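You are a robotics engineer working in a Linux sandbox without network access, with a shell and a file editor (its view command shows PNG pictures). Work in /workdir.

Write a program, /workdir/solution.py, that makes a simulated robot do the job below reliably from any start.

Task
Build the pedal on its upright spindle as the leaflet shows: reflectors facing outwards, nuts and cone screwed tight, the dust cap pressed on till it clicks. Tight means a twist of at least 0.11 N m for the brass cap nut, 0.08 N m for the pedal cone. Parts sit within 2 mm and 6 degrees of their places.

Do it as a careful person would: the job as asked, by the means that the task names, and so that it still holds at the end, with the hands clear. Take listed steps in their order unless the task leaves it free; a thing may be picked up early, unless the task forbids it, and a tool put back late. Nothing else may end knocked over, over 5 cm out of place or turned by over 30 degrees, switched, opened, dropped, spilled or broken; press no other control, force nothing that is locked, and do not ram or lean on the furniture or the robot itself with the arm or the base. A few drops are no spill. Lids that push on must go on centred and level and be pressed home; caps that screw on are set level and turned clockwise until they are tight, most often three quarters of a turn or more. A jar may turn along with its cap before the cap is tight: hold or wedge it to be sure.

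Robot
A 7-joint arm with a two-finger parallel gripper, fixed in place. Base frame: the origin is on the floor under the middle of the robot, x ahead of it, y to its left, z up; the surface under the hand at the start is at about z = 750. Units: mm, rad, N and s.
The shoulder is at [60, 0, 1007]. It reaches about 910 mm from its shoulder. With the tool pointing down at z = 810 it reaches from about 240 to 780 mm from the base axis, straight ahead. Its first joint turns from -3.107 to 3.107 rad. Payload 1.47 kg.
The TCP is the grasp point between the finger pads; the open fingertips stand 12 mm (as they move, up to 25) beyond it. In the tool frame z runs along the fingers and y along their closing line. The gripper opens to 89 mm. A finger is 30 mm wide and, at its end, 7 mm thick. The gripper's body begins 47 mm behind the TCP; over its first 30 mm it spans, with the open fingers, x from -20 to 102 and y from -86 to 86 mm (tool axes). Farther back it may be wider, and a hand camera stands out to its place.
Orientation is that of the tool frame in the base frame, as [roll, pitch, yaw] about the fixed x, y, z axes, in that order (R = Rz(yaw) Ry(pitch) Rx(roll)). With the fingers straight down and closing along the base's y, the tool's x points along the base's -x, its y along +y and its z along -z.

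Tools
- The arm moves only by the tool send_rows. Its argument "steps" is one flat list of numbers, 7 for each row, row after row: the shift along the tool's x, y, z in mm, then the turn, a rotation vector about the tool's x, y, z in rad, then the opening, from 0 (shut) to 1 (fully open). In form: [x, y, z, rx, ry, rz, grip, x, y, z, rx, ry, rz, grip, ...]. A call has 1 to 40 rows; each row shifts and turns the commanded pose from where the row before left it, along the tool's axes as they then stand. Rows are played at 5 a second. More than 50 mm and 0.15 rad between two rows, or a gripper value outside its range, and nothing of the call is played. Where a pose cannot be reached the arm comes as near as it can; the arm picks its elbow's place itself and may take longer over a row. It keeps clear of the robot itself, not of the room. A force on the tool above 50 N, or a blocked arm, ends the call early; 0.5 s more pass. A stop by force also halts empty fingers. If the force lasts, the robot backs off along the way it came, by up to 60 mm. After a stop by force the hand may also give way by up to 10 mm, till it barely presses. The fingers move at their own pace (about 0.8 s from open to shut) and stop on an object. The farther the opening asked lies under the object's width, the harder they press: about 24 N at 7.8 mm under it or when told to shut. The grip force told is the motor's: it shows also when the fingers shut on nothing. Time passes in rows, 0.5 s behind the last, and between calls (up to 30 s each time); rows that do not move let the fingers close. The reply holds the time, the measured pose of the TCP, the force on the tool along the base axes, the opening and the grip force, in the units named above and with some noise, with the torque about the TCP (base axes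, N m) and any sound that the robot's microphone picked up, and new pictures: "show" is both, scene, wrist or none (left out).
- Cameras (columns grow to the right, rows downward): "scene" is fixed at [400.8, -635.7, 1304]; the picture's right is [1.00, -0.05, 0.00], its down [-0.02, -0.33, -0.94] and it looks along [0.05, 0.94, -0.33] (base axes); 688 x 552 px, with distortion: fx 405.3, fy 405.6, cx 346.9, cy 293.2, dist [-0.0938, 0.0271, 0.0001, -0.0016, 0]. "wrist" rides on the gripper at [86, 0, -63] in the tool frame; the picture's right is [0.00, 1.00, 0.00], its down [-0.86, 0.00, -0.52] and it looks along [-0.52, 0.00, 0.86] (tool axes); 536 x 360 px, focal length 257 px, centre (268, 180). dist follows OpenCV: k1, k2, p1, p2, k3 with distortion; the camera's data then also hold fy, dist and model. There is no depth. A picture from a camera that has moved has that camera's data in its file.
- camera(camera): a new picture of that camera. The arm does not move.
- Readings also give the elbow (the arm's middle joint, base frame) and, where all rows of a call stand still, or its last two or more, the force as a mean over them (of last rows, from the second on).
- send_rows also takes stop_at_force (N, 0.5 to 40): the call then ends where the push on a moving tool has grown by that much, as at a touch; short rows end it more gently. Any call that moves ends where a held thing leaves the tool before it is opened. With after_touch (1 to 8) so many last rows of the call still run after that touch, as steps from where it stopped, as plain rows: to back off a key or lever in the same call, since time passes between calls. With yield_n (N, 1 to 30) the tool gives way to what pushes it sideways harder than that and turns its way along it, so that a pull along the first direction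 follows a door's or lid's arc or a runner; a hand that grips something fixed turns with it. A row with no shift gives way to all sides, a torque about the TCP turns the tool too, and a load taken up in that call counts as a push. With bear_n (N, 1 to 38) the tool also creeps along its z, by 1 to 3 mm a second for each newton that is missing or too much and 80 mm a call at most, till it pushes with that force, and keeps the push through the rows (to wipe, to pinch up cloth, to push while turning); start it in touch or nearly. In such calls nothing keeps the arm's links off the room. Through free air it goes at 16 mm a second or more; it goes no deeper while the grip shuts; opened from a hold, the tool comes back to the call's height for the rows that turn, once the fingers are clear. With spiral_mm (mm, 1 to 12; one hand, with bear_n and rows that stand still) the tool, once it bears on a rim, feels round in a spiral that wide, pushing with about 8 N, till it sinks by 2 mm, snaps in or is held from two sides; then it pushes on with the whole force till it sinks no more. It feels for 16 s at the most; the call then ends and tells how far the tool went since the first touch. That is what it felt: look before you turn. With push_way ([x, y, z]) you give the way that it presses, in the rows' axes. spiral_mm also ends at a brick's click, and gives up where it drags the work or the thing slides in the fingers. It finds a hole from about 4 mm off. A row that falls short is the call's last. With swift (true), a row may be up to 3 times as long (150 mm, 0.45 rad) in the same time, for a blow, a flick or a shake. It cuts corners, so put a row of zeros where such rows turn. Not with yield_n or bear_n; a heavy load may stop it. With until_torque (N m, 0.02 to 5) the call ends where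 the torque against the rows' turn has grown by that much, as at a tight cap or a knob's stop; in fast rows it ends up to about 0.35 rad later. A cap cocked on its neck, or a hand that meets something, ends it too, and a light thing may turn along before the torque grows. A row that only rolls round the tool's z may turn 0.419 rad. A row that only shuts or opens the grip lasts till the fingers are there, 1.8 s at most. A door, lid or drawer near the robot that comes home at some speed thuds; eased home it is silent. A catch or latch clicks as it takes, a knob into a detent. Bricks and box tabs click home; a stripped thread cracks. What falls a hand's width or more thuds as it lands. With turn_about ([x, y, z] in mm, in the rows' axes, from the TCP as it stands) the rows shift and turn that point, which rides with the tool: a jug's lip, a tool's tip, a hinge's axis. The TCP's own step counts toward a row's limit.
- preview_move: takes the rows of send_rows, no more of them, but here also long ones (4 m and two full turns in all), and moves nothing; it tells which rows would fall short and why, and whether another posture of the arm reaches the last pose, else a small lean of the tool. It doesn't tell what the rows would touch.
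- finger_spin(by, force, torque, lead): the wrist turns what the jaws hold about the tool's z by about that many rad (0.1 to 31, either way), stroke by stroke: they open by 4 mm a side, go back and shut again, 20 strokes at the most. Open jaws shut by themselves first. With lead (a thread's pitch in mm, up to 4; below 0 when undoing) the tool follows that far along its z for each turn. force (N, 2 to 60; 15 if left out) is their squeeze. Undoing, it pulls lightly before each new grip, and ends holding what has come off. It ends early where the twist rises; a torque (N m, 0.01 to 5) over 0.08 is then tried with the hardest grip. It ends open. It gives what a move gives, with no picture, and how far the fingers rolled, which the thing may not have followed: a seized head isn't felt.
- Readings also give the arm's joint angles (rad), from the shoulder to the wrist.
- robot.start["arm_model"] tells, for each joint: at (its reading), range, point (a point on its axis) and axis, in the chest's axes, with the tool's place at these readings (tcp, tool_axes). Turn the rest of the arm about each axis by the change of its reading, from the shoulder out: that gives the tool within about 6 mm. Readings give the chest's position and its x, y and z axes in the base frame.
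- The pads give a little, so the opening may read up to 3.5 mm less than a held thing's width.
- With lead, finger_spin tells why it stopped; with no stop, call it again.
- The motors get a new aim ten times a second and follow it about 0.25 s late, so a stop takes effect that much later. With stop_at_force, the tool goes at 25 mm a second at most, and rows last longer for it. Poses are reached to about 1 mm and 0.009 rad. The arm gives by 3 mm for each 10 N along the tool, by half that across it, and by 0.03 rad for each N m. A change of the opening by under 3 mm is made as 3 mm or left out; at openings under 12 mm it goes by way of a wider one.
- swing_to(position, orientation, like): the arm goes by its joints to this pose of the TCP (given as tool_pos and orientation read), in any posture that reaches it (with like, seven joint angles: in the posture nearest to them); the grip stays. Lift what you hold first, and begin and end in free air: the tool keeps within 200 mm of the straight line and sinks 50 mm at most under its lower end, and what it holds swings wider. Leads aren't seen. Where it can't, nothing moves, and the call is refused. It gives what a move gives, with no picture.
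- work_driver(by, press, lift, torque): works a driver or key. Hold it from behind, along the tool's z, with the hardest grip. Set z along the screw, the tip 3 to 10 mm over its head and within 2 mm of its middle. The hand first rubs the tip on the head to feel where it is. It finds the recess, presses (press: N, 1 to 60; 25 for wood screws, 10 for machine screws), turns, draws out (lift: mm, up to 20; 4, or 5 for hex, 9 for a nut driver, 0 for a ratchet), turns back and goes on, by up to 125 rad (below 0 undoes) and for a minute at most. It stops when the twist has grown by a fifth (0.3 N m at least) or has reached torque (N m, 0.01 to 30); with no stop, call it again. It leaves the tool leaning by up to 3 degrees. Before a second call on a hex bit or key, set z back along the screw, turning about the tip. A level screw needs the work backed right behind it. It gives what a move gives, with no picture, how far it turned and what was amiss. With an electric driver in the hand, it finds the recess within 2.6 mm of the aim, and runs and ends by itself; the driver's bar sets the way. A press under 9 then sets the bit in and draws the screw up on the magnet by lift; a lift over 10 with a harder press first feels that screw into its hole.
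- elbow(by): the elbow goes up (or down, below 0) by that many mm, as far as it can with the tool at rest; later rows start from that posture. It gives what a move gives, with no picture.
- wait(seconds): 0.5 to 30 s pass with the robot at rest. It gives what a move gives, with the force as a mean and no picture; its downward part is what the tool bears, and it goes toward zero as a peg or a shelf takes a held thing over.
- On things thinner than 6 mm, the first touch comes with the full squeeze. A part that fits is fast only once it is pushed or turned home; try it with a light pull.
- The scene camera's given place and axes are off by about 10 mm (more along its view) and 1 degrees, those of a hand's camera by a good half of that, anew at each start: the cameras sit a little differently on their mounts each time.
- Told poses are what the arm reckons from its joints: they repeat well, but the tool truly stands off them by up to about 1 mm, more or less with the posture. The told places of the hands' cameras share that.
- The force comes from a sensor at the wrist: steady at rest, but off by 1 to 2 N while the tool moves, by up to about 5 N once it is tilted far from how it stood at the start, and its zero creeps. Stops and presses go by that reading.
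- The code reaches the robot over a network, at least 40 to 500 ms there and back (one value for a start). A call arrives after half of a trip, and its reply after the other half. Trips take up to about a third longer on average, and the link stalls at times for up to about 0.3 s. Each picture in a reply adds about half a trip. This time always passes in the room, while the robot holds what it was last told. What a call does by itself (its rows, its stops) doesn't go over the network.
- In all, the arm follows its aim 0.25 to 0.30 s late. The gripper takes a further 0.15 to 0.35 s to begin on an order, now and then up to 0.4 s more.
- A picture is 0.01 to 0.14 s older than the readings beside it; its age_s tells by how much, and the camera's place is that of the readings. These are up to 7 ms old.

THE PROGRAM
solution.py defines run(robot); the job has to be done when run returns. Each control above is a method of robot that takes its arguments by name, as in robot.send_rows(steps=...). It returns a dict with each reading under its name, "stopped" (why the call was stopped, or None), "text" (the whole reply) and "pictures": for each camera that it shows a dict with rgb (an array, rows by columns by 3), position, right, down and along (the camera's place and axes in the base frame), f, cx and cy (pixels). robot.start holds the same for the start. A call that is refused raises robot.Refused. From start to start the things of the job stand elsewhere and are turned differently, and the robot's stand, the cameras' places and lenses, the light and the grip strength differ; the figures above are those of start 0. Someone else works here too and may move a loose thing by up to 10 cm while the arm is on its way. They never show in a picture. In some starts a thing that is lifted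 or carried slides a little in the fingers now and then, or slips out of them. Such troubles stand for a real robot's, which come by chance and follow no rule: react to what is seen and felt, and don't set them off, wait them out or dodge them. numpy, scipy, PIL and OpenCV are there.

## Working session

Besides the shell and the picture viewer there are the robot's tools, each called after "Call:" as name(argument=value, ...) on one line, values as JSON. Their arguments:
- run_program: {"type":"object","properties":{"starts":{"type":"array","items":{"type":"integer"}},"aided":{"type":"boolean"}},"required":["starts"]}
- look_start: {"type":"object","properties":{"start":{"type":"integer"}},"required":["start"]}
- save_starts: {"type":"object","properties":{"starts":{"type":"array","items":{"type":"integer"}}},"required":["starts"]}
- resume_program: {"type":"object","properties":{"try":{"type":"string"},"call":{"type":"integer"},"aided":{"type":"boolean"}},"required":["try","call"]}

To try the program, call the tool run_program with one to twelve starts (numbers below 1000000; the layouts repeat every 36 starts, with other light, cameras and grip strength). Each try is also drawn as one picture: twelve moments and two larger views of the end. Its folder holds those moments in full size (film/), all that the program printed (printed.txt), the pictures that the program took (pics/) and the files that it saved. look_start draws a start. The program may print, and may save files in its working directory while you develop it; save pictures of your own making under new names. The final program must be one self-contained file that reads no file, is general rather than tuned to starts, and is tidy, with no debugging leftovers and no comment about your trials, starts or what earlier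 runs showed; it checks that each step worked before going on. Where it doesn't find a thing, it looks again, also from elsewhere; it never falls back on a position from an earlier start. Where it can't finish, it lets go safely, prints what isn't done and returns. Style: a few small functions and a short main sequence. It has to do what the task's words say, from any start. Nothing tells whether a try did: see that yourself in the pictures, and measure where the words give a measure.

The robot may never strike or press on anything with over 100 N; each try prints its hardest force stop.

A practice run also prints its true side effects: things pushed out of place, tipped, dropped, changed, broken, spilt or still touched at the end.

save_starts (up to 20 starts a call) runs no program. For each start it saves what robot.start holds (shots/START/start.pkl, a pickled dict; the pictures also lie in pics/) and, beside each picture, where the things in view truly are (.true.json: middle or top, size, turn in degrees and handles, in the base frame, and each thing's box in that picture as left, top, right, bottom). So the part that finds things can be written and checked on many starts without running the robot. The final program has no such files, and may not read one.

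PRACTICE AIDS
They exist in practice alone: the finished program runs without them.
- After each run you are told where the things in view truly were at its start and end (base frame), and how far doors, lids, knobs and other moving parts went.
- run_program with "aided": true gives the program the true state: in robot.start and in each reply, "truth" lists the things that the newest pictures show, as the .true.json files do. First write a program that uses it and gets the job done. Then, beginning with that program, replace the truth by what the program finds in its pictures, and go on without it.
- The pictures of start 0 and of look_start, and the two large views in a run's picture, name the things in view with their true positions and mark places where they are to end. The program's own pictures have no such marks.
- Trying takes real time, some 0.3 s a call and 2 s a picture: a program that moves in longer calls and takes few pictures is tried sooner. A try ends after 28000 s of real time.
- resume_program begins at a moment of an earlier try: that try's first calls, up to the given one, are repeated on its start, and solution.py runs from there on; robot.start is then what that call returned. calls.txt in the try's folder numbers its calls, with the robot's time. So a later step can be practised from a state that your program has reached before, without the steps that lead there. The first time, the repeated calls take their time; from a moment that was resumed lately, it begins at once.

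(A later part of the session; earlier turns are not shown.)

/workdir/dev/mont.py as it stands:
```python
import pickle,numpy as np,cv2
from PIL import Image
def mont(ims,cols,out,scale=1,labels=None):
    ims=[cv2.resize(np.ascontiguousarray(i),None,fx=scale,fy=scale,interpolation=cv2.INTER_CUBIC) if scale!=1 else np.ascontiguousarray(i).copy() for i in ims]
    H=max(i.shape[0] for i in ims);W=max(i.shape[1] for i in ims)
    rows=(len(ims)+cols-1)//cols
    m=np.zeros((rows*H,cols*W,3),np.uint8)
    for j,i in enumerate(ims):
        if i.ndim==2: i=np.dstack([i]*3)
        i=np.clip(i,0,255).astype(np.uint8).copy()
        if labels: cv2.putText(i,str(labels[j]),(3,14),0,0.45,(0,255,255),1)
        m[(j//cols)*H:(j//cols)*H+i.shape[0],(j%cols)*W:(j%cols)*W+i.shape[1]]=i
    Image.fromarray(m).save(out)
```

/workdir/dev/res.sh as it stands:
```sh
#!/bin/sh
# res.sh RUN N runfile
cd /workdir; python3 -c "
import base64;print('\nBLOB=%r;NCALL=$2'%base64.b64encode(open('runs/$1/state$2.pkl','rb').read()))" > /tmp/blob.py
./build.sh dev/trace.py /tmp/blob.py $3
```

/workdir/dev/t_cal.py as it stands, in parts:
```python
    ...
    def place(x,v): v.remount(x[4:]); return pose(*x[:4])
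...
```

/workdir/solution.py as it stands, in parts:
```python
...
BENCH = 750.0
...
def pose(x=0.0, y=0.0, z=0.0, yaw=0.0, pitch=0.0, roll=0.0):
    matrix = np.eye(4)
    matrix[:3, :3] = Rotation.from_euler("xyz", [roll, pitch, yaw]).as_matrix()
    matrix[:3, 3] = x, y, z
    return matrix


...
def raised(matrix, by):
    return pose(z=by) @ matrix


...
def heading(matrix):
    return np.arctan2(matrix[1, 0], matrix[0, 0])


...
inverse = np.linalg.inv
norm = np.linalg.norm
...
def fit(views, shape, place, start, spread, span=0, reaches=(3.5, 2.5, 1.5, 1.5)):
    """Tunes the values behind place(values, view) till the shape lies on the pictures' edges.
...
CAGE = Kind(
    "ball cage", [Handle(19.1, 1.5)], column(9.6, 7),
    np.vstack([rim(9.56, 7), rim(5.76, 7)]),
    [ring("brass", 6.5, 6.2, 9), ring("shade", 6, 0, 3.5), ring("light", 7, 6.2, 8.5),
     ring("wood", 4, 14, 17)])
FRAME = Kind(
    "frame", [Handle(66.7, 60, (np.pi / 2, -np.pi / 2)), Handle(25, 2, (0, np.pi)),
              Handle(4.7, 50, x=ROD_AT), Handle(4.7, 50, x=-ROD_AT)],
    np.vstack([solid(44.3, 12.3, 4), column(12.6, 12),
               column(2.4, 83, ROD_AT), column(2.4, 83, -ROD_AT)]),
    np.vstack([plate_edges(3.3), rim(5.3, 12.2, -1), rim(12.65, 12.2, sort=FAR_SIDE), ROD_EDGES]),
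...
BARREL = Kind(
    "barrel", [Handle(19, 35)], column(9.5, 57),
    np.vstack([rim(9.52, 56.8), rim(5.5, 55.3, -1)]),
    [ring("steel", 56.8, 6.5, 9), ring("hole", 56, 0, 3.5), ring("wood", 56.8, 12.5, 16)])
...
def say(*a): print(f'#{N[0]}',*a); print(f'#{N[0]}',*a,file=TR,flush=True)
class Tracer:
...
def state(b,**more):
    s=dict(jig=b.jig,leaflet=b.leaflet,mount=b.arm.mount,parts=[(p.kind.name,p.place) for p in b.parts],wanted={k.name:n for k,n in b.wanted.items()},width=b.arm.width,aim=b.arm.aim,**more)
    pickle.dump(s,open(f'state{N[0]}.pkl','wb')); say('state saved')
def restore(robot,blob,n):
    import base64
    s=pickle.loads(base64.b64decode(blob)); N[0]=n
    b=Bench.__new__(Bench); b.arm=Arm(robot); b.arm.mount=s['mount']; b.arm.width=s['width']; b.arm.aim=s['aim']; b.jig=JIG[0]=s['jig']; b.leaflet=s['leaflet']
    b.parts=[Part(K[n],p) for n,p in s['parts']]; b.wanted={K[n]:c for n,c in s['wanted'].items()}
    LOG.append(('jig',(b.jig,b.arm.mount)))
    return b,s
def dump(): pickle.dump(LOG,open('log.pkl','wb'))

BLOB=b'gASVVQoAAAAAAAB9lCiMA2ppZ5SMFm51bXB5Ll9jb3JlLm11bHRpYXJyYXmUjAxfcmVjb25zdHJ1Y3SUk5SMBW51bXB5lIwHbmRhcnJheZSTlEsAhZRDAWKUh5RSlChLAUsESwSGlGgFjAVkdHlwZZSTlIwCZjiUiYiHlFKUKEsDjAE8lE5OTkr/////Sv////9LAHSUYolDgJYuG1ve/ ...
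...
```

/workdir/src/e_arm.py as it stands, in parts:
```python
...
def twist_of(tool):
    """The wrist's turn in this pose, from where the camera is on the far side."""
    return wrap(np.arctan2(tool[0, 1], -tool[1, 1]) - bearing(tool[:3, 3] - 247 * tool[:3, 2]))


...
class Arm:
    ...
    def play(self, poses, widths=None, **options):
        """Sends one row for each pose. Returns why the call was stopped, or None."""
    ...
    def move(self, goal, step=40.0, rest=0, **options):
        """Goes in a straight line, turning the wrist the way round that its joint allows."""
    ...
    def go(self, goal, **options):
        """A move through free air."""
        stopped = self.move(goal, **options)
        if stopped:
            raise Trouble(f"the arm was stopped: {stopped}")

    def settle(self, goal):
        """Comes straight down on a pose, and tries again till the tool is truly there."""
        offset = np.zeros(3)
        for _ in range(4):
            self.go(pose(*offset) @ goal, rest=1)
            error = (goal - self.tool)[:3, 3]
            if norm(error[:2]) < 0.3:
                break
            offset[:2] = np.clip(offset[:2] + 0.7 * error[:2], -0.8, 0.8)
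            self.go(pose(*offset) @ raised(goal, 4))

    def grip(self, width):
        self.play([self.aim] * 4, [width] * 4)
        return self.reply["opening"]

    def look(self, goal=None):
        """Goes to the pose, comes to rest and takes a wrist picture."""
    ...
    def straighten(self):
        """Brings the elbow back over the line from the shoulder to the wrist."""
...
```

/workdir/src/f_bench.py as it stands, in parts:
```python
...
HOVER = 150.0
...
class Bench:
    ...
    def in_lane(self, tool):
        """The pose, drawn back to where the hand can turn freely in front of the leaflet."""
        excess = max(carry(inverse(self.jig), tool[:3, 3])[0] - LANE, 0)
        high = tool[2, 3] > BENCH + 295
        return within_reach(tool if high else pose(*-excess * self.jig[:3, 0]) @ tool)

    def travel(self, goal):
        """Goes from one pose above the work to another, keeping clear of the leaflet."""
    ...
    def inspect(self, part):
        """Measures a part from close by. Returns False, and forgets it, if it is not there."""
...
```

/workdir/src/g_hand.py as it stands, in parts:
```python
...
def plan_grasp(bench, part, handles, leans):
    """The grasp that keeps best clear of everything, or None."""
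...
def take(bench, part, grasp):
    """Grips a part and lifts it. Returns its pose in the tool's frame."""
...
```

```bash
cd /workdir && cat src/f_bench.py src/g_hand.py
```

```text
# ---------------------------------------------------------------- finding things

HOVER = 150.0
LANE = 110.0


def mounted_jig(values, view):
    """The values are the fixture's x, y, z and yaw, and then the camera's mount."""
    view.remount(values[4:])
    return pose(*values[:4])


def spot_jig(view, centre):
    """Rough values for the fixture and the mount from one view, or None."""
    yaws = np.radians(np.arange(-90, 90, 4))
    for _, rough in match([view], JIG_PATCHES, centre, 220, 300, 4, yaws)[:3]:
        for score, place in match([view], JIG_PATCHES, rough, 8, 8, 2, yaws[20:26] / 2)[:1]:
            values, share = fit([view], JIG_EDGES, mounted_jig,
                                [*place[:3, 3], heading(place), *np.zeros(6)],
                                [10, 10, 0, 0.1, 0, 0, 25, 0, 0, 0], 4, (5, 4, 3, 2, 1.5))
            view.remount(np.zeros(6))
            if score > 0.65 and share > 0.45:
                return values
    return None


def calibrate(arm, values):
    """Fits the fixture and the camera's mount to views from all round the spindle."""
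    spindle, yaw = pose(*values[:3]), bearing(values)
    arm.go(tool_pose(carry(spindle, [0, 0, 310]), yaw))
    arm.straighten()
    views = [arm.look(tool_pose(carry(spindle, [0, 0, z]), yaw + twist, lean)) for twist, z, lean in (
        (0, 310, 0), (0.8, 185, 0.3), (1.6, 270, 0), (1.6, 175, 0), (0, 175, 0),
        (-0.8, 195, -0.4), (-1.6, 175, 0), (-1.6, 270, 0))]
    spread = [10, 10, 1, 0.03, 8, 8, 12, 0.015, 0.015, 0.015]
    for some in (views[0:3:2] + views[7:], views):
        values, _ = fit(some, JIG_EDGES, mounted_jig, values, spread, 18, (4, 3, 2, 1.5))
    values[2] = BENCH
    values, share = fit(views, np.vstack([JIG_EDGES, SPINDLE_EDGES]), mounted_jig, values, spread)
    return values if share > 0.35 else None


def find_jig(arm):
    """Looks over the bench till the fixture shows, and calibrates the camera on it."""
    first = np.clip(bearing(arm.tool[:3, 3]), -0.6, 0.6)
    ways = sorted((-1.0, -0.5, 0, 0.5, 1.0), key=lambda way: abs(way - first))
    for distance, height in ((540, 420), (620, 400), (440, 400)):
        for way in ways:
            centre = pose(*SHOULDER[:2], BENCH, way) @ pose(distance)
            values = spot_jig(arm.look(overhead(centre[:2, 3], height, way)), centre)
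            arm.straighten()
            values = None if values is None else calibrate(arm, values)
            if values is not None:
                arm.mount = values[4:]
                return pose(*values[:4])
    raise Trouble("the fixture was not found")


@dataclass(eq=False)
class Part:
    kind: Kind
    place: np.ndarray


def overlap(part, other):
    """Whether two parts would stand in each other."""
    if norm((part.place - other.place)[:2, 3]) > 100:
        return False
    plans = [carry(p.place, p.kind.solid[p.kind.solid[:, 2] < 1])[:, :2] for p in (part, other)]
    return norm(plans[0][:, None] - plans[1], axis=2).min() < 3


def refine(views, kind, rough):
    """A part's pose by its edges, and the share of them that agree."""
    best = None, -1.0
    for turn in np.radians((-30, -15, 0, 15, 30, 45)) if kind is BLOCK else (0,):
        values, share = fit(views, kind.edges, lambda v, _: pose(*v),
                            [*rough[:3, 3], heading(rough) + turn],
                            [2, 2, 1, 0.2 * (len(kind.turns) > 1)], 3, (2.5, 2, 1.5, 1.5))
        if share > best[1]:
            best = pose(*values[:2], BENCH, values[3]), share
    return best


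def agreement(views, shape, place):
    return fit(views, shape, lambda *_: place, [0], [0], 0, (1.5,))[1]


def facing_reflector(views, place):
    """A block's pose, turned so that its x points out of the reflector; None if that is unseen."""
    face = np.array([[(11.5, y, z) for y in (-4, 0, 4) for z in range(16, 52, 4)]])
    sides = [place @ pose(yaw=quarter * np.pi / 2) for quarter in range(4)]
    orange = [max([sample(view.maps["orange"], view.project(carry(side, face))).mean()
                   for view in views if carry(inverse(side), view.eye)[0] > 20], default=0)
              for side in sides]
    return sides[np.argmax(orange)] if max(orange) > 0.25 else None


def identify(views, place):
    """The part that close views show at about this place, or None."""
    best, best_merit = None, 0.4
    for kind in KIT:
        for score, rough in match(views, kind.patches, pose(*place[:3, 3]), 16, 16, 1, kind.turns)[:1]:
            if score > 0.7:
                found, share = refine(views, kind, rough)
                if kind.lacks is not None:
                    share *= 1 - agreement(views, kind.lacks, found)
                if score * share > best_merit:
                    best, best_merit = Part(kind, found), score * share
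    return best


class Bench:
    """What is known of the fixture, the leaflet and the loose parts, and the ways between them."""

    def __init__(self, arm):
        self.arm = arm
        self.jig = find_jig(arm)
        self.leaflet = None
        self.wanted = dict(KIT)
        self.parts = []

    def obstacles(self):
        jig = [*JIG_SOLIDS, PEDAL_SOLID] if self.wanted[FRAME] == 0 else JIG_SOLIDS
        return np.vstack([carry(self.jig, np.vstack(jig)), carry(self.leaflet, LEAFLET_SOLID),
                          *(carry(part.place, part.kind.solid) for part in self.parts)])

    def in_lane(self, tool):
        """The pose, drawn back to where the hand can turn freely in front of the leaflet."""
        excess = max(carry(inverse(self.jig), tool[:3, 3])[0] - LANE, 0)
        high = tool[2, 3] > BENCH + 295
        return within_reach(tool if high else pose(*-excess * self.jig[:3, 0]) @ tool)

    def travel(self, goal):
        """Goes from one pose above the work to another, keeping clear of the leaflet."""
        arm = self.arm
        for stop in (self.in_lane(arm.aim), self.in_lane(goal), goal):
            if not np.allclose(stop, arm.aim, atol=0.02):
                arm.go(stop)
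                if np.allclose(stop, self.in_lane(goal)):
                    arm.straighten()

    def look(self, goal):
        self.travel(goal)
        return self.masked(self.arm.look(goal))

    def masked(self, view):
        """The view without what the fixture and the leaflet cover in it."""
        for body in JIG_SOLIDS + [PEDAL_SOLID] * (self.wanted[FRAME] == 0):
            view.hide(carry(self.jig, body), behind=True)
        if self.leaflet is not None:
            view.hide(carry(self.leaflet, LEAFLET_SOLID), behind=True)
        return view

    def sweep(self):
        """Views of the whole working area from above."""
        side = -1 if carry(inverse(self.jig), self.arm.tool[:3, 3])[1] > 0 else 1
        spots = [(200, -340, 420), (40, -380, 350), (50, -190, 350), (50, 0, 350), (50, 190, 350),
                 (40, 380, 350), (200, 340, 420)]
        return [self.look(overhead(carry(self.jig, [x, side * y, 0]), height, heading(self.jig)))
                for x, y, height in spots]

    def find_leaflet(self, views):
        yaws = np.radians(np.arange(-9, 10))
        found = match(views, LEAFLET_PATCHES, self.jig @ pose(155), 60, 200, 3, yaws)
        if not found or found[0][0] < 0.6:
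            raise Trouble("the leaflet was not found")
        self.leaflet = found[0][1]

    def close_views(self, place):
        """Three views of a spot on the bench, from all round."""
        above = place[0, 3], place[1, 3], BENCH + HOVER + 25
        for lean in (0, 0.2, 0.4, 0.6):
            upright = pose(*above, bearing(above), -lean)
            if stretch_of(upright @ pose(roll=np.pi)) < LONGEST + 20:
                break
        twists = (2.1, 0, -2.1) if twist_of(self.arm.tool) > 0 else (-2.1, 0, 2.1)
        return [self.look(self.in_lane(upright @ pose(yaw=twist, roll=np.pi))) for twist in twists]

    def missing(self, kind):
        return self.wanted[kind] - sum(part.kind is kind for part in self.parts)

    def survey(self):
        """Finds the loose parts that are not, or no longer, where they were known to be."""
        views = self.sweep()
        if self.leaflet is None:
            self.find_leaflet(views)
            views = [self.masked(view) for view in views]
        spots = [(score, Part(kind, place)) for kind in KIT if self.wanted[kind]
                 for score, place in match(views, kind.patches, self.jig @ pose(45), 235, 540, 2,
                                           kind.turns)[:self.wanted[kind] + 4] if score > 0.6]
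        self.parts = [part for part in self.parts if any(
            spot.kind is part.kind and norm((spot.place - part.place)[:2, 3]) < 8 for _, spot in spots)]
        for _, spot in sorted(spots, key=lambda item: -item[0]):
            if self.missing(spot.kind) > 0 and not any(overlap(spot, part) for part in self.parts):
                part = identify(self.close_views(spot.place), spot.place)
                if part and not any(overlap(part, other) for other in self.parts):
                    self.parts.append(part)

    def inspect(self, part):
        """Measures a part from close by. Returns False, and forgets it, if it is not there."""
        views = self.close_views(part.place)
        seen = identify(views, part.place)
        if not seen or seen.kind is not part.kind:
            self.parts.remove(part)
            return False
        part.place = seen.place
        if part.kind is BLOCK:
            part.place = facing_reflector(views, part.place)
        return True


# ---------------------------------------------------------------- taking and setting down

@dataclass
class Grasp:
    tool: np.ndarray
    handle: Handle
    opening: float


def grasp_pose(part, handle, yaw, lean):
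    """A leaning hand grips with the low corner of its fingers."""
    spot = carry(part.place, [handle.x, 0, handle.z])
    inset = 14 * np.sign(lean)
    return tool_pose(spot, heading(part.place) + yaw, lean) @ pose(inset, 0, -tip_of(handle.width))


def plan_grasp(bench, part, handles, leans):
    """The grasp that keeps best clear of everything, or None."""
    points = bench.obstacles()
    points = points[norm((points - part.place[:3, 3])[:, :2], axis=1) < 330]
    best, best_merit = None, -np.inf
    for rank, handle in enumerate(handles):
        for yaw, lean in ((yaw, lean) for yaw in handle.yaws for lean in leans):
            tool = grasp_pose(part, handle, yaw, lean)
            if not (in_reach(tool) and in_reach(raised(tool, 90))):
                continue
            hover = within_reach(raised(tool, HOVER))
            for gap in (7, 4):
                opening = handle.width + 2 * gap
                room = min(clearance(tool, opening, points), gap - 1)
                merit = room - 0.5 * abs(twist_of(tool)) - 3 * abs(lean) - 0.7 * rank
                if room > 2.5 and merit > best_merit and all(
                        clearance(hover + share * (bench.in_lane(hover) - hover), opening, points) > 8
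                        for share in (0, 0.3, 0.6)):
                    best, best_merit = Grasp(tool, handle, opening), merit
    return best


def take(bench, part, grasp):
    """Grips a part and lifts it. Returns its pose in the tool's frame."""
    arm = bench.arm
    arm.width = grasp.opening
    bench.travel(within_reach(raised(grasp.tool, HOVER)))
    arm.go(raised(grasp.tool, 90))
    arm.go(raised(grasp.tool, 4), stop_at_force=6)
    arm.settle(grasp.tool)
    before = arm.look()
    opening = arm.grip(max(grasp.handle.width - 10, 0))
    hold = inverse(arm.tool) @ part.place
    after = arm.look()
    DBG(part, grasp, before, after, hold, opening)
    hold[1, 3] = 0
    arm.go(raised(arm.aim, 90))
    arm.go(within_reach(raised(arm.aim, HOVER - 90)))
    bench.parts.remove(part)
    return hold
```

```bash
cd /workdir && cat dev/trace.py dev/exp.py dev/run_x.py dev/lib.py; ls runs | tail -20
```

```text
import pickle,sys,time
np.set_printoptions(precision=2,suppress=True,linewidth=170)
LOG=[]; TAG=['find']; TR=open('trace.txt','w'); N=[0]; JIG=[np.eye(4)]
NAMES={'pedal ball cage':CAGE,'pedal frame':FRAME,'pedal barrel':BARREL,'rubber pedal block':BLOCK,'pedal end plate':PLATE,'brass cap nut':NUT,'pedal cone':CONE,'pedal dust cap':CAP}
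K={k.name:k for k in KIT}
KNOWN=('clock','tool_pos','orientation','contact_force','ft_torque','opening','gripper_force','joint angles','elbow:','chest','joints allow')
def say(*a): print(f'#{N[0]}',*a); print(f'#{N[0]}',*a,file=TR,flush=True)
class Tracer:
    def __init__(s,robot): s._r=robot; s.start=robot.start; s.Refused=robot.Refused
    def __getattr__(s,name):
        def call(**k):
            r=getattr(s._r,name)(**k); N[0]+=1
            T=inverse(JIG[0])@pose(*r['tool_pos'],*r['orientation'][::-1])
            o={a:b for a,b in k.items() if a not in('steps','position','orientation','like')}
            extra=' | '.join(l for l in r['text'].split('\n') if l and not l.startswith(KNOWN))
            print(N[0],name[:5],len(k.get('steps',[]))//7,o or '',f"t{r['clock']}",T[:3,3].round(1),f'y{heading(T):.2f}','F',(JIG[0][:3,:3].T@r['contact_force']).round(1),'Tz',r['ft_torque'][2],'w',r['opening'],r['gripper_force'],extra,file=TR,flush=True)
            if r.get('pictures'): LOG.append((TAG[0],dict(r,n=N[0])))
            return r
        return call
def state(b,**more):
    s=dict(jig=b.jig,leaflet=b.leaflet,mount=b.arm.mount,parts=[(p.kind.name,p.place) for p in b.parts],wanted={k.name:n for k,n in b.wanted.items()},width=b.arm.width,aim=b.arm.aim,**more)
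    pickle.dump(s,open(f'state{N[0]}.pkl','wb')); say('state saved')
def restore(robot,blob,n):
    import base64
    s=pickle.loads(base64.b64decode(blob)); N[0]=n
    b=Bench.__new__(Bench); b.arm=Arm(robot); b.arm.mount=s['mount']; b.arm.width=s['width']; b.arm.aim=s['aim']; b.jig=JIG[0]=s['jig']; b.leaflet=s['leaflet']
    b.parts=[Part(K[n],p) for n,p in s['parts']]; b.wanted={K[n]:c for n,c in s['wanted'].items()}
    LOG.append(('jig',(b.jig,b.arm.mount)))
    return b,s
def dump(): pickle.dump(LOG,open('log.pkl','wb'))

def DBG(part,grasp,before,after,hold,opening):
    x,q=fit([before],part.kind.edges,lambda v,_:pose(*v),[*part.place[:3,3],heading(part.place)],[2,2,0,.05*(len(part.kind.turns)>1)])
    d=inverse(before.tool)[:3,:3]@(x[:3]-part.place[:3,3])
    say('took',part.kind.name,'hold',hold[:3,3],'opening',opening,'grasp view says',d,round(q,2))
def get(b,kind):
    part=[p for p in b.parts if p.kind is kind][0]
    TAG[0]='inspect'; assert b.inspect(part)
    g=plan_grasp(b,part,kind.handles[:1],[0])
    if len(kind.turns)==1: part.place=pose(*part.place[:3,3],heading(g.tool))
    TAG[0]='take '+kind.name
    hold=take(b,part,g); b.wanted[kind]-=1
    hold[:3,:3]=hold[:3,:3] if kind is FRAME else np.round(hold[:3,:3])
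    return hold
def foot(b,hold): return (inverse(b.jig)@b.arm.tool@hold)[:3,3]+[0,0,b.jig[2,3]-BENCH]
def approach(b,hold,target,entry,turns=(0,np.pi)):
    arm=b.arm; TAG[0]='place'
    goal=min((target@pose(yaw=t)@inverse(hold) for t in turns),key=lambda g:abs(twist_of(g)))
    z=target[2,3]-BENCH
    b.travel(raised(goal,HOVER-z)); arm.look()
    arm.go(raised(goal,entry-z+6)); arm.settle(raised(goal,entry-z+2)); arm.look()
    return goal
def insert(b,hold,target,entry,turns=(0,np.pi),deep=3):
    arm=b.arm
    goal=approach(b,hold,target,entry,turns)
    for k in range(3):
        st=arm.move(raised(goal,-deep),stop_at_force=5)
        say('down',st,foot(b,hold),arm.reply['contact_force'])
        if (arm.tool-goal)[2,3]<3: break
        arm.look()
        arm.play([arm.aim]*4,bear_n=8,spiral_mm=3); say('spiral',foot(b,hold),arm.reply['text'].split('\n')[9:-2])
        goal[:2,3]=arm.tool[:2,3]
    arm.look()
def release(b,w=8):
    arm=b.arm
    arm.grip(arm.reply['opening']+w)
    arm.go(raised(arm.aim,BENCH+HOVER+25-arm.aim[2,3])); TAG[0]='after'; arm.look()
def seat(b,y,z,yaw=np.pi/2): return pose(*b.jig[:2,3],BENCH,heading(b.jig))@pose(0,y,z,yaw)

def run(robot):
    robot=Tracer(robot); b,s=restore(robot,BLOB,215); arm=b.arm; arm.aim=arm.tool.copy(); arm.width=56.7
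    try:
        for d in ((0,0,90),(0,0,-90),(0,0,120),(0,-200,0),(0,200,-120),(100,0,0),(-100,0,0),(0,0,90),(0,0,-90),(0,0,-60),(0,0,-85),(0,0,85),(0,0,60)):
            st=arm.move(pose(*d)@arm.aim,show='wrist'); say(d,st,arm.reply['opening'],arm.reply['clock'],arm.reply['contact_force'])
            if st: break
    finally: dump()
import sys,pickle,json,time,glob
sys.path.insert(0,'/workdir/dev')
exec(''.join(open(f).read() for f in sorted(glob.glob('/workdir/src/[a-y]_*.py'))))
from mont import mont
from scipy.optimize import least_squares
np.set_printoptions(precision=3,suppress=True,linewidth=170)
def draw(view,shape,place,k=4,pad=12,gamma=0.7,box=None):
    px,n,sh=outline(view,shape,place)
    ok=(px[:,0]>0)&(px[:,0]<536)&(px[:,1]>0)&(px[:,1]<360)
    if box is None:
        if not ok.any(): return np.zeros((10,10,3),np.uint8)
        lo=np.maximum(px[ok].min(0)-pad,0).astype(int); hi=np.minimum(px[ok].max(0)+pad,[536,360]).astype(int)
    else: lo=np.array(box[:2]);hi=np.array(box[2:])
    im=np.clip(255*(view.rgb[lo[1]:hi[1],lo[0]:hi[0]]/255)**gamma,0,255).astype(np.uint8)
    im=cv2.resize(im,None,fx=k,fy=k,interpolation=cv2.INTER_CUBIC)
    for p,s in zip(px,sh):
        q=((p-lo+0.5)*k-0.5)*16
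        if s: cv2.circle(im,(int(q[0]),int(q[1])),14,(0,255,0),-1,cv2.LINE_AA,4)
    return im
Rt=np.array([[0,1,0],[-0.8558,0,-0.5174],[-0.5174,0,0.8558]])
def from_ba(x):
    e=Rotation.from_rotvec(x[3:6]).as_euler('xyz'); return np.r_[Rt@x[:3],e[::-1],x[6]]
def fitdims(views,make,d0,place,x0,sp,dsp,reaches=(4,2.5,1.5,1.5,1.2)):
    d0=np.array(d0,float);x=np.r_[x0,d0];n=len(x0); s0=x.copy(); sp=np.r_[sp,dsp]
    for reach in reaches:
        marks=[snap(v,make(x[n:]),place(x[:n],v),reach) for v in views]; w=np.concatenate([m[2] for m in marks])
        def f(y): return np.r_[w*np.concatenate([((outline(v,make(y[n:]),place(y[:n],v))[0]-m[0])*m[1]).sum(1) for v,m in zip(views,marks)]),0.3*(y-s0)/sp]
        o=least_squares(f,x,loss='cauchy',f_scale=0.25*reach,x_scale=sp,max_nfev=12); x=o.x
    e=o.fun[:len(w)][w>0.5]
    return x[:n],x[n:],np.median(abs(e)),np.mean(abs(e)<0.7)
def line(a,b,z,n,shade=0,sort=0):
    al=np.subtract(b,a); out=al[1]/norm(al),-al[0]/norm(al)
    return np.array([[*p,z,*out,sort,shade] for p in np.linspace(a,b,n)])
def circ(r,z,n,shade=0,at=(0,0),sort=0):
    t=np.linspace(0,2*np.pi,n,endpoint=False)
    return np.array([[at[0]+r*c,at[1]+r*s,z,c,s,sort,shade] for c,s in zip(np.cos(t),np.sin(t))])
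NAMES={'pedal ball cage':CAGE,'pedal frame':FRAME,'pedal barrel':BARREL,'rubber pedal block':BLOCK,'pedal end plate':PLATE,'brass cap nut':NUT,'pedal cone':CONE,'pedal dust cap':CAP}
def mk(r,m):
    v=View(r,m); v.tool=pose(*r['tool_pos'],*r['orientation'][::-1]); half=r['opening']/2; tip=tip_of(2*half)
    for side in (-1, 1):
        v.hide(carry(v.tool, [(x, side * y, z) for x in (-16, 16) for y, z in ((half + 1, tip + 1), (half + 9, tip + 1), (half + 1, -45), (half + 20, -45))]))
    return v
def load(f):
    L=pickle.load(open(f,'rb')); jig,m=[r for t,r in L if t=='jig'][0]
    T={(x['name'],*x['centre'][:2],x['yaw']) for t,r in L if t!='jig' for x in r.get('truth',[]) if x['name'] in NAMES or 'leaflet' in x['name']}
    return L,jig,m,T
011_start6
012_start0
013_start0
014_start108
014_start109
014_start110
015_start110
015_start111
015_start119
015_start123
015_start125
015_start128
016_start146
016_start159
016_start161
016_start179
017_start6
018_start6
019_start6
020_start6
```

View /workdir/start0/pics/000_scene.png

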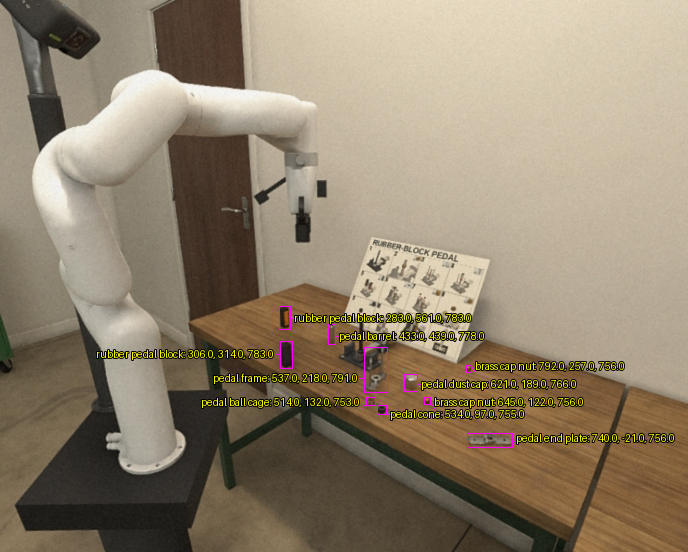

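```bash
cd /workdir && ls runs/018_start6 runs/020_start6 runs/017_start6; tail -30 runs/018_start6/trace.txt; ls pics | head -30
```

```text
runs/017_start6:
calls.txt
film
film.png
log.pkl
pics
printed.txt
solution.py
state144.pkl
trace.txt

runs/018_start6:
calls.txt
film
film.png
log.pkl
pics
printed.txt
solution.py
trace.txt

runs/020_start6:
calls.txt
film
film.png
log.pkl
pics
printed.txt
solution.py
trace.txt
179 send_ 2 {'show': 'wrist'} t387.8 [ -0.7  -0.5 176.3] y-1.57 F [0.4 0.5 0.1] Tz -0.01 w 26.7 0.0 mean force: [0.41, 0.43, 0.11]
180 send_ 6  t390.2 [-87.1 -16.6 175.8] y-2.43 F [0.4 0.7 0.2] Tz 0.0 w 26.7 0.0 
181 send_ 1  t391.4 [-86.9 -16.7 175.9] y-2.42 F [0.5 0.5 0.2] Tz -0.01 w 26.7 0.0 
182 send_ 2 {'show': 'wrist'} t392.7 [-86.9 -16.7 175.9] y-2.42 F [0.5 0.5 0.2] Tz 0.0 w 26.7 0.0 mean force: [0.49, 0.53, 0.21]
183 send_ 15  t396.9 [-86.8 -16.4 175.9] y-0.32 F [0.4 0.6 0. ] Tz 0.0 w 26.7 0.0 
184 send_ 1  t398.1 [-86.7 -16.6 175.9] y-0.32 F [0.5 0.5 0. ] Tz 0.0 w 26.7 0.0 
185 send_ 2 {'show': 'wrist'} t399.4 [-86.7 -16.6 175.9] y-0.32 F [0.3 0.5 0. ] Tz 0.0 w 26.7 0.0 
186 send_ 15  t403.6 [-86.8 -16.6 175.8] y1.78 F [0.2 0.4 0.2] Tz 0.01 w 26.7 0.0 
187 swing 0  t405.4 [-86.8 -16.1 175.6] y1.78 F [0.2 0.4 0.3] Tz -0.01 w 26.7 0.1 
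188 send_ 1  t406.5 [-87.4 -17.1 175.7] y1.78 F [0.3 0.4 0.3] Tz 0.0 w 26.7 0.0 
189 send_ 2 {'show': 'wrist'} t407.9 [-87.3 -17.1 175.8] y1.78 F [0.2 0.4 0.4] Tz 0.0 w 26.7 0.2 
190 send_ 15  t413.1 [-86.9 -17.2 230.4] y-0.27 F [0.  0.3 0.1] Tz 0.0 w 80.5 0.1 
191 swing 0  t414.7 [-86.9 -17.3 230.1] y-0.27 F [0.3 0.2 0.3] Tz -0.01 w 80.5 0.0 
192 send_ 1  t415.8 [-86.9 -17.3 230.4] y-0.27 F [0.4 0.3 0.2] Tz 0.0 w 80.5 0.0 
193 send_ 2  t417.4 [-86.9 -15.9 170. ] y-0.27 F [0.2 0.5 0.4] Tz 0.0 w 80.5 0.0 
194 send_ 3 {'stop_at_force': 6} t421.8 [-87.1 -16.4  84.6] y-0.27 F [0.3 0.3 0.1] Tz 0.0 w 80.5 0.0 
195 send_ 2  t423.1 [-87.1 -16.5  81. ] y-0.27 F [0.3 0.5 0.3] Tz 0.0 w 80.5 0.1 
196 send_ 1  t424.3 [-86.6 -16.6  84.4] y-0.27 F [0.1 0.3 0.1] Tz 0.01 w 80.5 0.0 
197 send_ 2  t425.7 [-86.4 -16.8  79.8] y-0.27 F [ 0.3  0.3 -0.2] Tz -0.01 w 80.5 0.1 
198 send_ 1  t426.8 [-86.6 -16.8  84.1] y-0.27 F [0.1 0.6 0. ] Tz 0.0 w 80.5 0.1 
199 send_ 2  t428.2 [-87.7 -17.5  80.8] y-0.27 F [0.3 0.4 0.1] Tz 0.0 w 80.5 0.0 
200 send_ 1  t429.4 [-87.1 -16.5  84.1] y-0.27 F [0.  0.3 0.1] Tz 0.0 w 80.5 0.1 
201 send_ 2  t430.7 [-86.9 -16.3  80.2] y-0.27 F [0.2 0.3 0.2] Tz 0.0 w 80.5 0.1 
202 send_ 1  t431.9 [-86.2 -16.9  84.4] y-0.27 F [0.1 0.4 0. ] Tz 0.01 w 80.5 0.0 
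203 send_ 2 {'show': 'wrist'} t433.3 [-86.2 -16.9  84.2] y-0.27 F [0.3 0.4 0.1] Tz -0.01 w 80.5 0.0 mean force: [0.25, 0.41, -0.02]
204 send_ 4  t436.1 [-86.1 -16.9  84.4] y-0.27 F [0.3 0.2 0.5] Tz 0.0 w 66.7 26.4 mean force: [0.26, 0.25, 0.26]
205 send_ 2 {'show': 'wrist'} t437.4 [-86.1 -16.9  84.4] y-0.27 F [ 0.3 -0.   0.5] Tz -0.01 w 66.7 26.3 mean force: [0.35, 0.09, 0.52]
#205 took frame hold [-0.82  0.02 83.5 ] opening 66.7 grasp view says [0.2  0.06 0.  ] 0.85
206 send_ 3  t439.2 [-86.7 -16.9 174.1] y-0.27 F [ 0.1  0.4 -0.9] Tz 0.0 w 66.7 26.5 
207 send_ 2  t440.7 [-86.6 -17.3 234.3] y-0.27 F [ 0.2  0.3 -0.1] Tz 0.0 w 56.4 0.1 heard: thud | stopped in row 2: the held thing left the tool; the commanded pose is now the measured one
a.png
b.png
leaf0.png
leaf1.png
leaf2.png
m.png
scenes0.png
scenes1.png
wrists.png
```

```bash
cd /workdir && python3 -c "
from PIL import Image
for f in ['leaf0','leaf1','leaf2']: print(Image.open(f'pics/{f}.png').size)"; cat runs/018_start6/trace.txt | head -40 | cut -c1-260
```

```text
(1800, 1280)
(1800, 1280)
(1800, 1280)
145 send_ 9  t319.5 [ -72.5 -212.2  175.4] y-2.86 F [0.3 0.6 0.1] Tz 0.0 w 88.8 0.0 
146 swing 0  t321.4 [ -72.6 -211.9  174.9] y-2.86 F [0.3 0.4 0.2] Tz 0.0 w 88.8 0.0 
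147 send_ 1  t322.6 [ -71.2 -212.7  176.2] y-2.86 F [0.3 0.4 0.1] Tz 0.0 w 88.8 0.1 
148 send_ 2 {'show': 'wrist'} t323.9 [ -71.2 -212.7  176.2] y-2.86 F [0.4 0.4 0.1] Tz 0.0 w 88.8 0.0 
149 send_ 15  t328.1 [ -70.7 -212.5  176.1] y-0.76 F [0.2 0.6 0.1] Tz 0.0 w 88.8 0.1 
150 send_ 1  t329.3 [ -70.7 -212.5  176.1] y-0.76 F [0.3 0.5 0.1] Tz -0.01 w 88.8 0.2 
151 send_ 2 {'show': 'wrist'} t330.7 [ -70.7 -212.5  176.1] y-0.76 F [0.4 0.5 0.1] Tz 0.0 w 88.8 0.0 
152 send_ 15  t334.8 [ -71.3 -212.4  176. ] y1.34 F [0.2 0.4 0.1] Tz 0.0 w 88.8 0.0 
153 send_ 2 {'show': 'wrist'} t336.2 [ -71.3 -212.4  176.1] y1.34 F [0.3 0.4 0.1] Tz 0.0 w 88.8 0.1 mean force: [0.31, 0.37, 0.09]
154 send_ 15  t341.4 [ -71.4 -212.1  177.2] y-0.79 F [0.4 0.4 0.2] Tz -0.01 w 33.5 0.0 
155 send_ 1  t342.6 [ -71.5 -212.2  177.2] y-0.79 F [0.3 0.5 0.2] Tz 0.0 w 33.5 0.1 
156 send_ 2  t343.9 [ -71.4 -212.1  117.8] y-0.80 F [0.3 0.3 0.1] Tz 0.0 w 33.5 0.0 
157 send_ 3 {'stop_at_force': 6} t348.3 [ -70.7 -212.2   31.7] y-0.80 F [0.2 0.4 0.4] Tz 0.0 w 33.5 0.1 
158 send_ 2  t349.7 [ -71.  -212.2   27.5] y-0.80 F [0.4 0.4 0.1] Tz 0.0 w 33.5 0.0 
159 send_ 2 {'show': 'wrist'} t351.1 [ -70.9 -212.2   27.7] y-0.80 F [0.4 0.5 0.2] Tz -0.01 w 33.5 0.0 mean force: [0.41, 0.52, 0.17]
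160 send_ 4  t353.4 [ -71.  -212.2   27.6] y-0.80 F [0.5 0.6 0.2] Tz -0.01 w 18.9 25.1 mean force: [0.4, 0.54, 0.15]
161 send_ 2 {'show': 'wrist'} t354.8 [ -71.  -212.2   27.6] y-0.80 F [0.3 0.5 0.1] Tz 0.0 w 18.9 25.0 mean force: [0.38, 0.56, 0.12]
#161 took ball cage hold [ 0.03  0.3  26.7 ] opening 18.9 grasp view says [ 0.96  0.13 -0.  ] 0.96
162 send_ 3  t356.6 [ -71.7 -212.   117.4] y-0.80 F [0.2 0.6 0.1] Tz 0.0 w 18.9 24.7 
163 send_ 2  t358.0 [ -71.2 -212.   176.9] y-0.80 F [ 0.4  0.5 -0.1] Tz -0.01 w 18.9 25.1 
164 send_ 6  t360.2 [  0.3   0.1 178.1] y-1.57 F [0.3 0.6 0. ] Tz -0.01 w 18.9 24.8 
165 send_ 1  t361.3 [  0.   -0.3 177.9] y-1.57 F [0.1 0.4 0.2] Tz 0.0 w 18.9 24.9 
166 send_ 2 {'show': 'wrist'} t362.7 [  0.   -0.3 177.9] y-1.57 F [0.1 0.5 0.2] Tz 0.0 w 18.9 25.6 mean force: [0.18, 0.45, 0.25]
167 send_ 1  t364.1 [  0.1  -0.4 166.2] y-1.57 F [0.3 0.4 0. ] Tz 0.01 w 18.9 25.1 
168 send_ 2  t365.4 [  0.2  -0.6 163.5] y-1.57 F [0.2 0.4 0.2] Tz 0.0 w 18.9 24.3 
169 send_ 1  t366.6 [  0.3   0.3 166.6] y-1.57 F [ 0.1  0.5 -0.1] Tz 0.0 w 18.9 25.1 
170 send_ 2  t368.0 [  0.1   0.2 162.5] y-1.57 F [0.3 0.3 0.1] Tz 0.0 w 18.9 25.4 
171 send_ 2 {'show': 'wrist'} t369.3 [  0.1   0.2 162.5] y-1.57 F [0.3 0.4 0.1] Tz 0.0 w 18.9 25.3 mean force: [0.31, 0.35, 0.06]
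172 send_ 2 {'stop_at_force': 5} t371.4 [  0.5   0.1 148.1] y-1.57 F [0.2 0.6 0.3] Tz 0.0 w 18.9 24.9 stopped in row 1: the force on the tool changed by as much as was asked; the commanded pose now lies on the row's line, as far along as the tool got
#172 down stopped in row 1: the force on the tool changed by as much as was asked; the commanded pose now lies on the row's line, as far along as the tool got [  0.55   0.14 120.5 ] [0.2, 0.6, 0.3]
173 send_ 2 {'show': 'wrist'} t372.8 [  0.5   0.1 148.3] y-1.57 F [0.2 0.6 0.2] Tz 0.0 w 18.9 25.4 mean force: [0.16, 0.51, 0.27]
174 send_ 4 {'bear_n': 8, 'spiral_mm': 3} t379.8 [-0.8 -0.3 88. ] y-1.57 F [0.1 0.3 0.8] Tz -0.02 w 18.9 25.3 mean force: [-0.8, 0.36, 3.04] | the tool went since the first touch: [-1.5, -0.3, -60.0] | stopped in row 4: it sank and bears again, or is held from
#174 spiral [-0.82 -0.44 60.4 ] ['elbow: [96.9, -4.0, 1302.1]', "joints allow a turn about the tool's z of: [1.571, -4.363]", 'the tool went since the first touch: [-1.5, -0.3, -60.0]', 'chest position: [-0.0, 0.1, 1006.8]']
175 send_ 1 {'stop_at_force': 5} t381.0 [-0.9 -0.5 93.3] y-1.57 F [0.6 0.4 0.1] Tz 0.0 w 18.9 25.2 
#175 down None [-0.92 -0.64 65.7 ] [0.6, 0.4, 0.1]
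176 send_ 2 {'show': 'wrist'} t382.3 [-0.9 -0.6 93.2] y-1.57 F [0.5 0.4 0.2] Tz -0.01 w 18.9 24.8 mean force: [0.45, 0.37, 0.14]
177 send_ 4  t384.7 [-0.9 -0.6 93.3] y-1.57 F [0.4 0.3 0.2] Tz -0.01 w 26.7 0.0 mean force: [0.41, 0.4, 0.14]
178 send_ 3  t386.4 [ -0.7  -0.5 176.6] y-1.57 F [0.5 0.3 0. ] Tz -0.01 w 26.7 0.2 
179 send_ 2 {'show': 'wrist'} t387.8 [ -0.7  -0.5 176.3] y-1.57 F [0.4 0.5 0.1] Tz -0.01 w 26.7 0.0 mean force: [0.41, 0.43, 0.11]
180 send_ 6  t390.2 [-87.1 -16.6 175.8] y-2.43 F [0.4 0.7 0.2] Tz 0.0 w 26.7 0.0 
```

View /workdir/pics/leaf1.png

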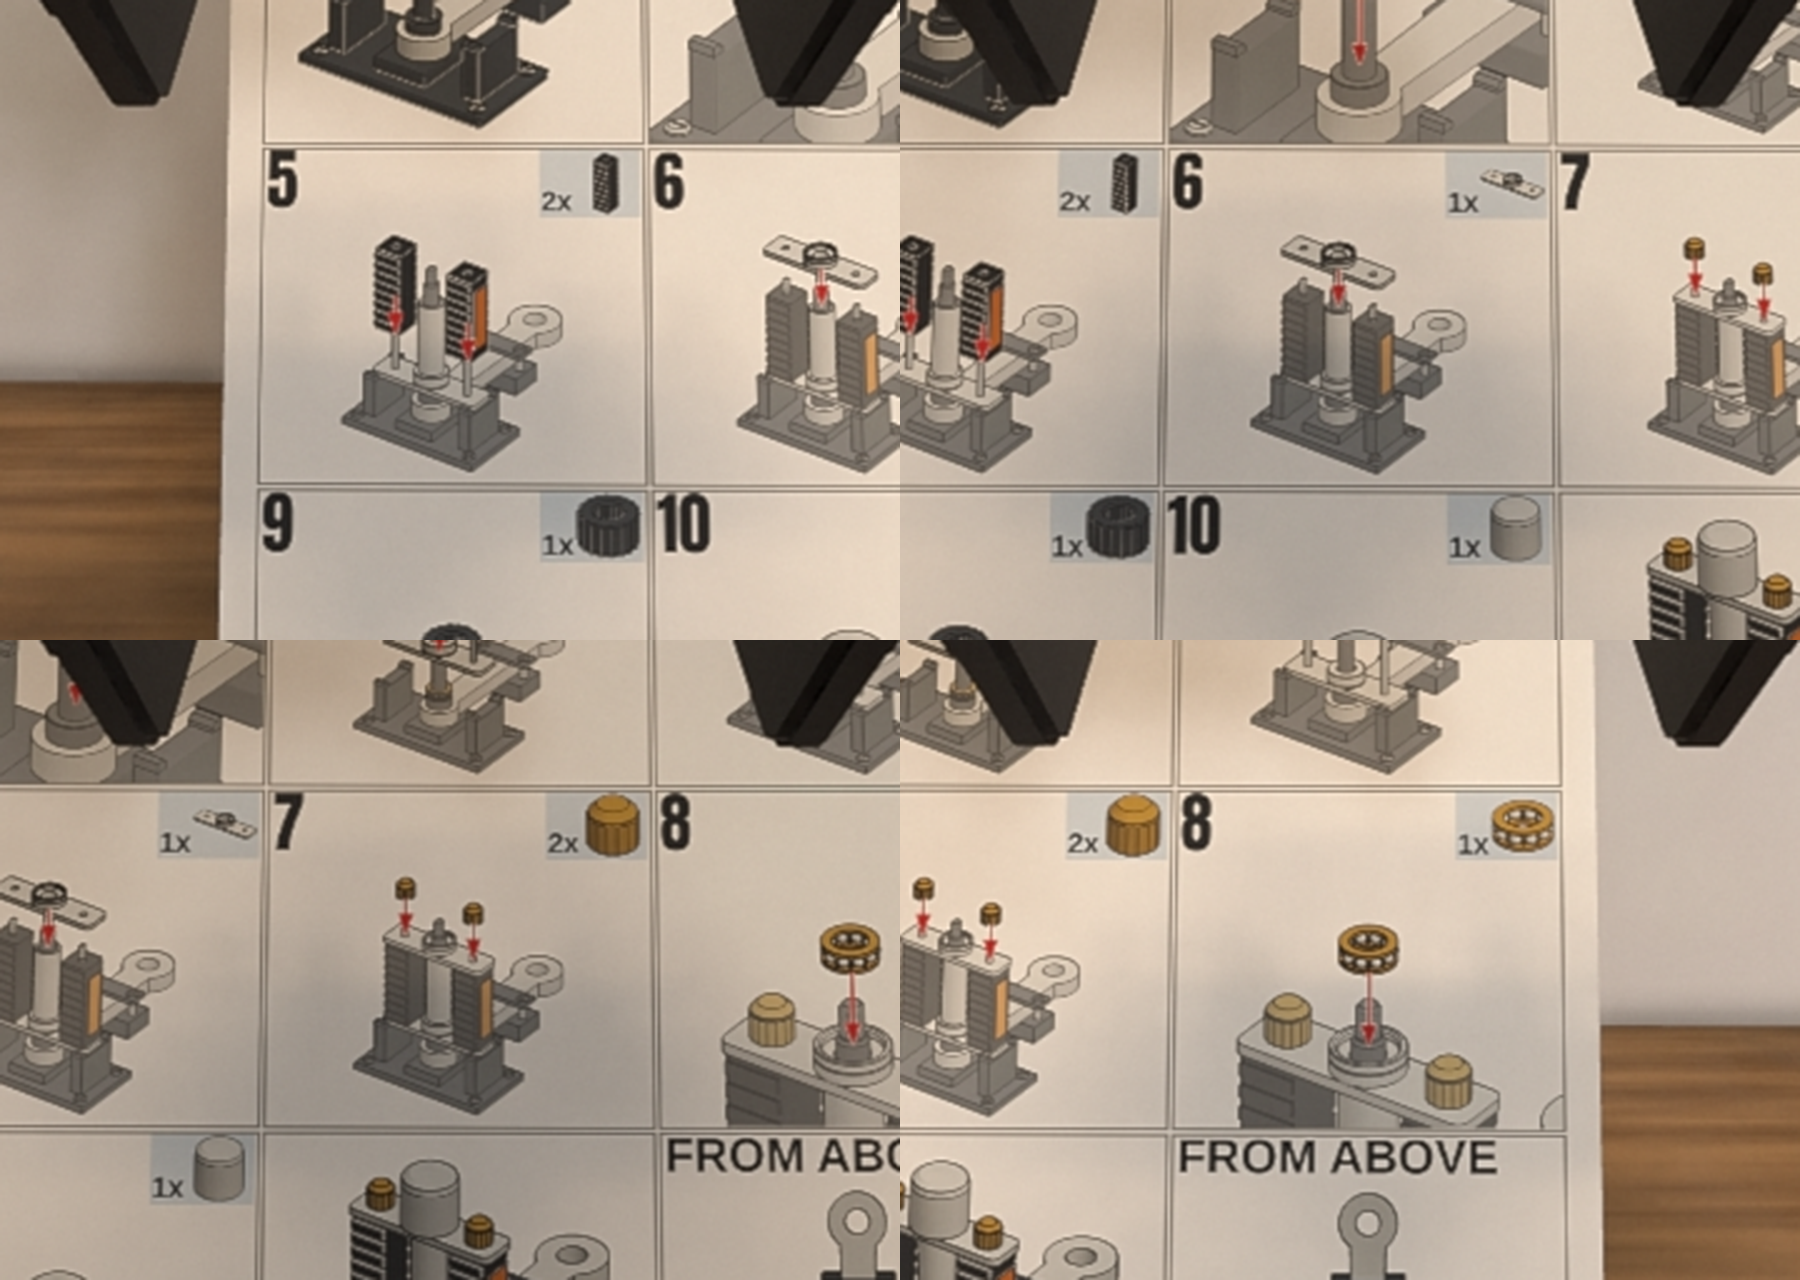

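```bash
cd /workdir && python3 - <<'E'
import re
s=open('src/e_arm.py').read()
old=s[s.index("    def settle(self, goal):"):s.index("    def grip(self, width):")]
new='''    def settle(self, goal, within=0.35):
        """Comes straight down on a pose, and tries again till the tool is truly there."""
        offset = np.zeros(3)
        for attempt in range(5):
            if attempt:
                self.go(pose(*offset) @ raised(goal, 4))
            self.go(pose(*offset) @ goal, rest=1)
            error = (goal - self.tool)[:3, 3]
            if norm(error[:2]) < within:
                break
            offset[:2] = np.clip(offset[:2] + 0.5 * error[:2], -0.8, 0.8)

'''
s=s.replace(old,new); open('src/e_arm.py','w').write(s)
s=open('src/f_bench.py').read()
old=s[s.index("        arm = self.arm\n        for stop in (self.in_lane(arm.aim)"):s.index("    def look(self, goal):")]
new='''        arm = self.arm
        for stop in (self.in_lane(arm.aim), self.in_lane(goal)):
            if not np.allclose(stop, arm.aim, atol=0.02):
                arm.go(stop)
        arm.straighten()
        if norm(goal - arm.aim) > 2:
            arm.go(goal)

'''
s=s.replace(old,new); open('src/f_bench.py','w').write(s)
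s=open('src/g_hand.py').read()
s=s.replace("    arm.settle(grasp.tool)\n    before = arm.look()","    before = arm.look(grasp.tool)")
open('src/g_hand.py','w').write(s)
E
cat > dev/exp.py <<'E'

def DBG(part,grasp,before,after,hold,opening):
    x,q=fit([before],part.kind.edges,lambda v,_:pose(*v),[*part.place[:3,3],heading(part.place)],[2,2,0,.05*(len(part.kind.turns)>1)])
    d=inverse(before.tool)[:3,:3]@(x[:3]-part.place[:3,3])
    say('took',part.kind.name,'hold',hold[:3,3],'opening',opening,'grasp view says',d,round(q,2))
def get(b,kind,handles=None,k=0):
    part=[p for p in b.parts if p.kind is kind][k]
    TAG[0]='inspect'; assert b.inspect(part)
    g=plan_grasp(b,part,handles or kind.handles[:1],[0])
    if len(kind.turns)==1: part.place=pose(*part.place[:3,3],heading(g.tool))
    TAG[0]='take '+kind.name
    hold=take(b,part,g); b.wanted[kind]-=1
    hold[:3,:3]=hold[:3,:3] if kind is FRAME else np.round(hold[:3,:3])
    return hold
def foot(b,hold): return (inverse(b.jig)@b.arm.tool@hold)[:3,3]+[0,0,b.jig[2,3]-BENCH]
def approach(b,hold,target,entry,turns=(0,np.pi)):
    arm=b.arm; TAG[0]='place'
    goal=min((target@pose(yaw=t)@inverse(hold) for t in turns),key=lambda g:abs(twist_of(g)))
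    z=target[2,3]-BENCH
    b.travel(raised(goal,HOVER-z)); arm.look()
    arm.go(raised(goal,entry-z+6)); arm.settle(raised(goal,entry-z+2)); arm.look()
    return goal
def txt(b): return [l for l in b.arm.reply['text'].split('\n') if l.startswith(('the tool went','heard','stopped','mean','the fing'))]
def insert(b,hold,target,entry,turns=(0,np.pi),deep=3):
    arm=b.arm
    goal=approach(b,hold,target,entry,turns)
    for k in range(3):
        st=arm.move(raised(goal,-deep),stop_at_force=5)
        say('down',bool(st),foot(b,hold),arm.reply['contact_force'])
        if (arm.tool-goal)[2,3]<3: break
        arm.look()
        arm.play([arm.aim]*4,bear_n=8,spiral_mm=3); say('spiral',foot(b,hold),txt(b))
        goal[:2,3]=arm.tool[:2,3]
        if (arm.tool-goal)[2,3]<3: break
    arm.look()
def release(b,w=8):
    arm=b.arm
    arm.grip(arm.reply['opening']+w)
    arm.go(raised(arm.aim,max(BENCH+HOVER+25-arm.aim[2,3],20))); TAG[0]='after'; arm.look()
def seat(b,y,z,yaw=np.pi/2): return pose(*b.jig[:2,3],BENCH,heading(b.jig))@pose(0,y,z,yaw)
E
cat > dev/run_x.py <<'E'

def run(robot):
    robot=Tracer(robot); b,s=restore(robot,BLOB,228); arm=b.arm; arm.aim=arm.tool.copy(); arm.width=56.7
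    try:
        fr=[p for p in b.parts if p.kind is FRAME][0]; b.parts.remove(fr); b.wanted[FRAME]=0; b.wanted[CAGE]=1
        b.parts.remove([p for p in b.parts if p.kind is CAGE][0])
        hold=np.array([[0,1,0,-0.82],[1,0,0,0],[0,0,-1,83.5],[0,0,0,1.]])
        insert(b,hold,seat(b,0,37.5),133)
        release(b); state(b)
        hold=get(b,BARREL)
        insert(b,hold,seat(b,0,49.7),133,turns=np.arange(0,6.2,.26))
        release(b); state(b)
    finally: dump()
E
cat > dev/go.sh <<'E'
#!/bin/sh
# go.sh RUN N
cd /workdir; cat dev/exp.py dev/run_x.py > /tmp/r.py; dev/res.sh $1 $2 /tmp/r.py; python3 -c "import ast;ast.parse(open('solution.py').read())"
E
chmod +x dev/go.sh; dev/go.sh 017_start6 144
```

```text
(no output)
```

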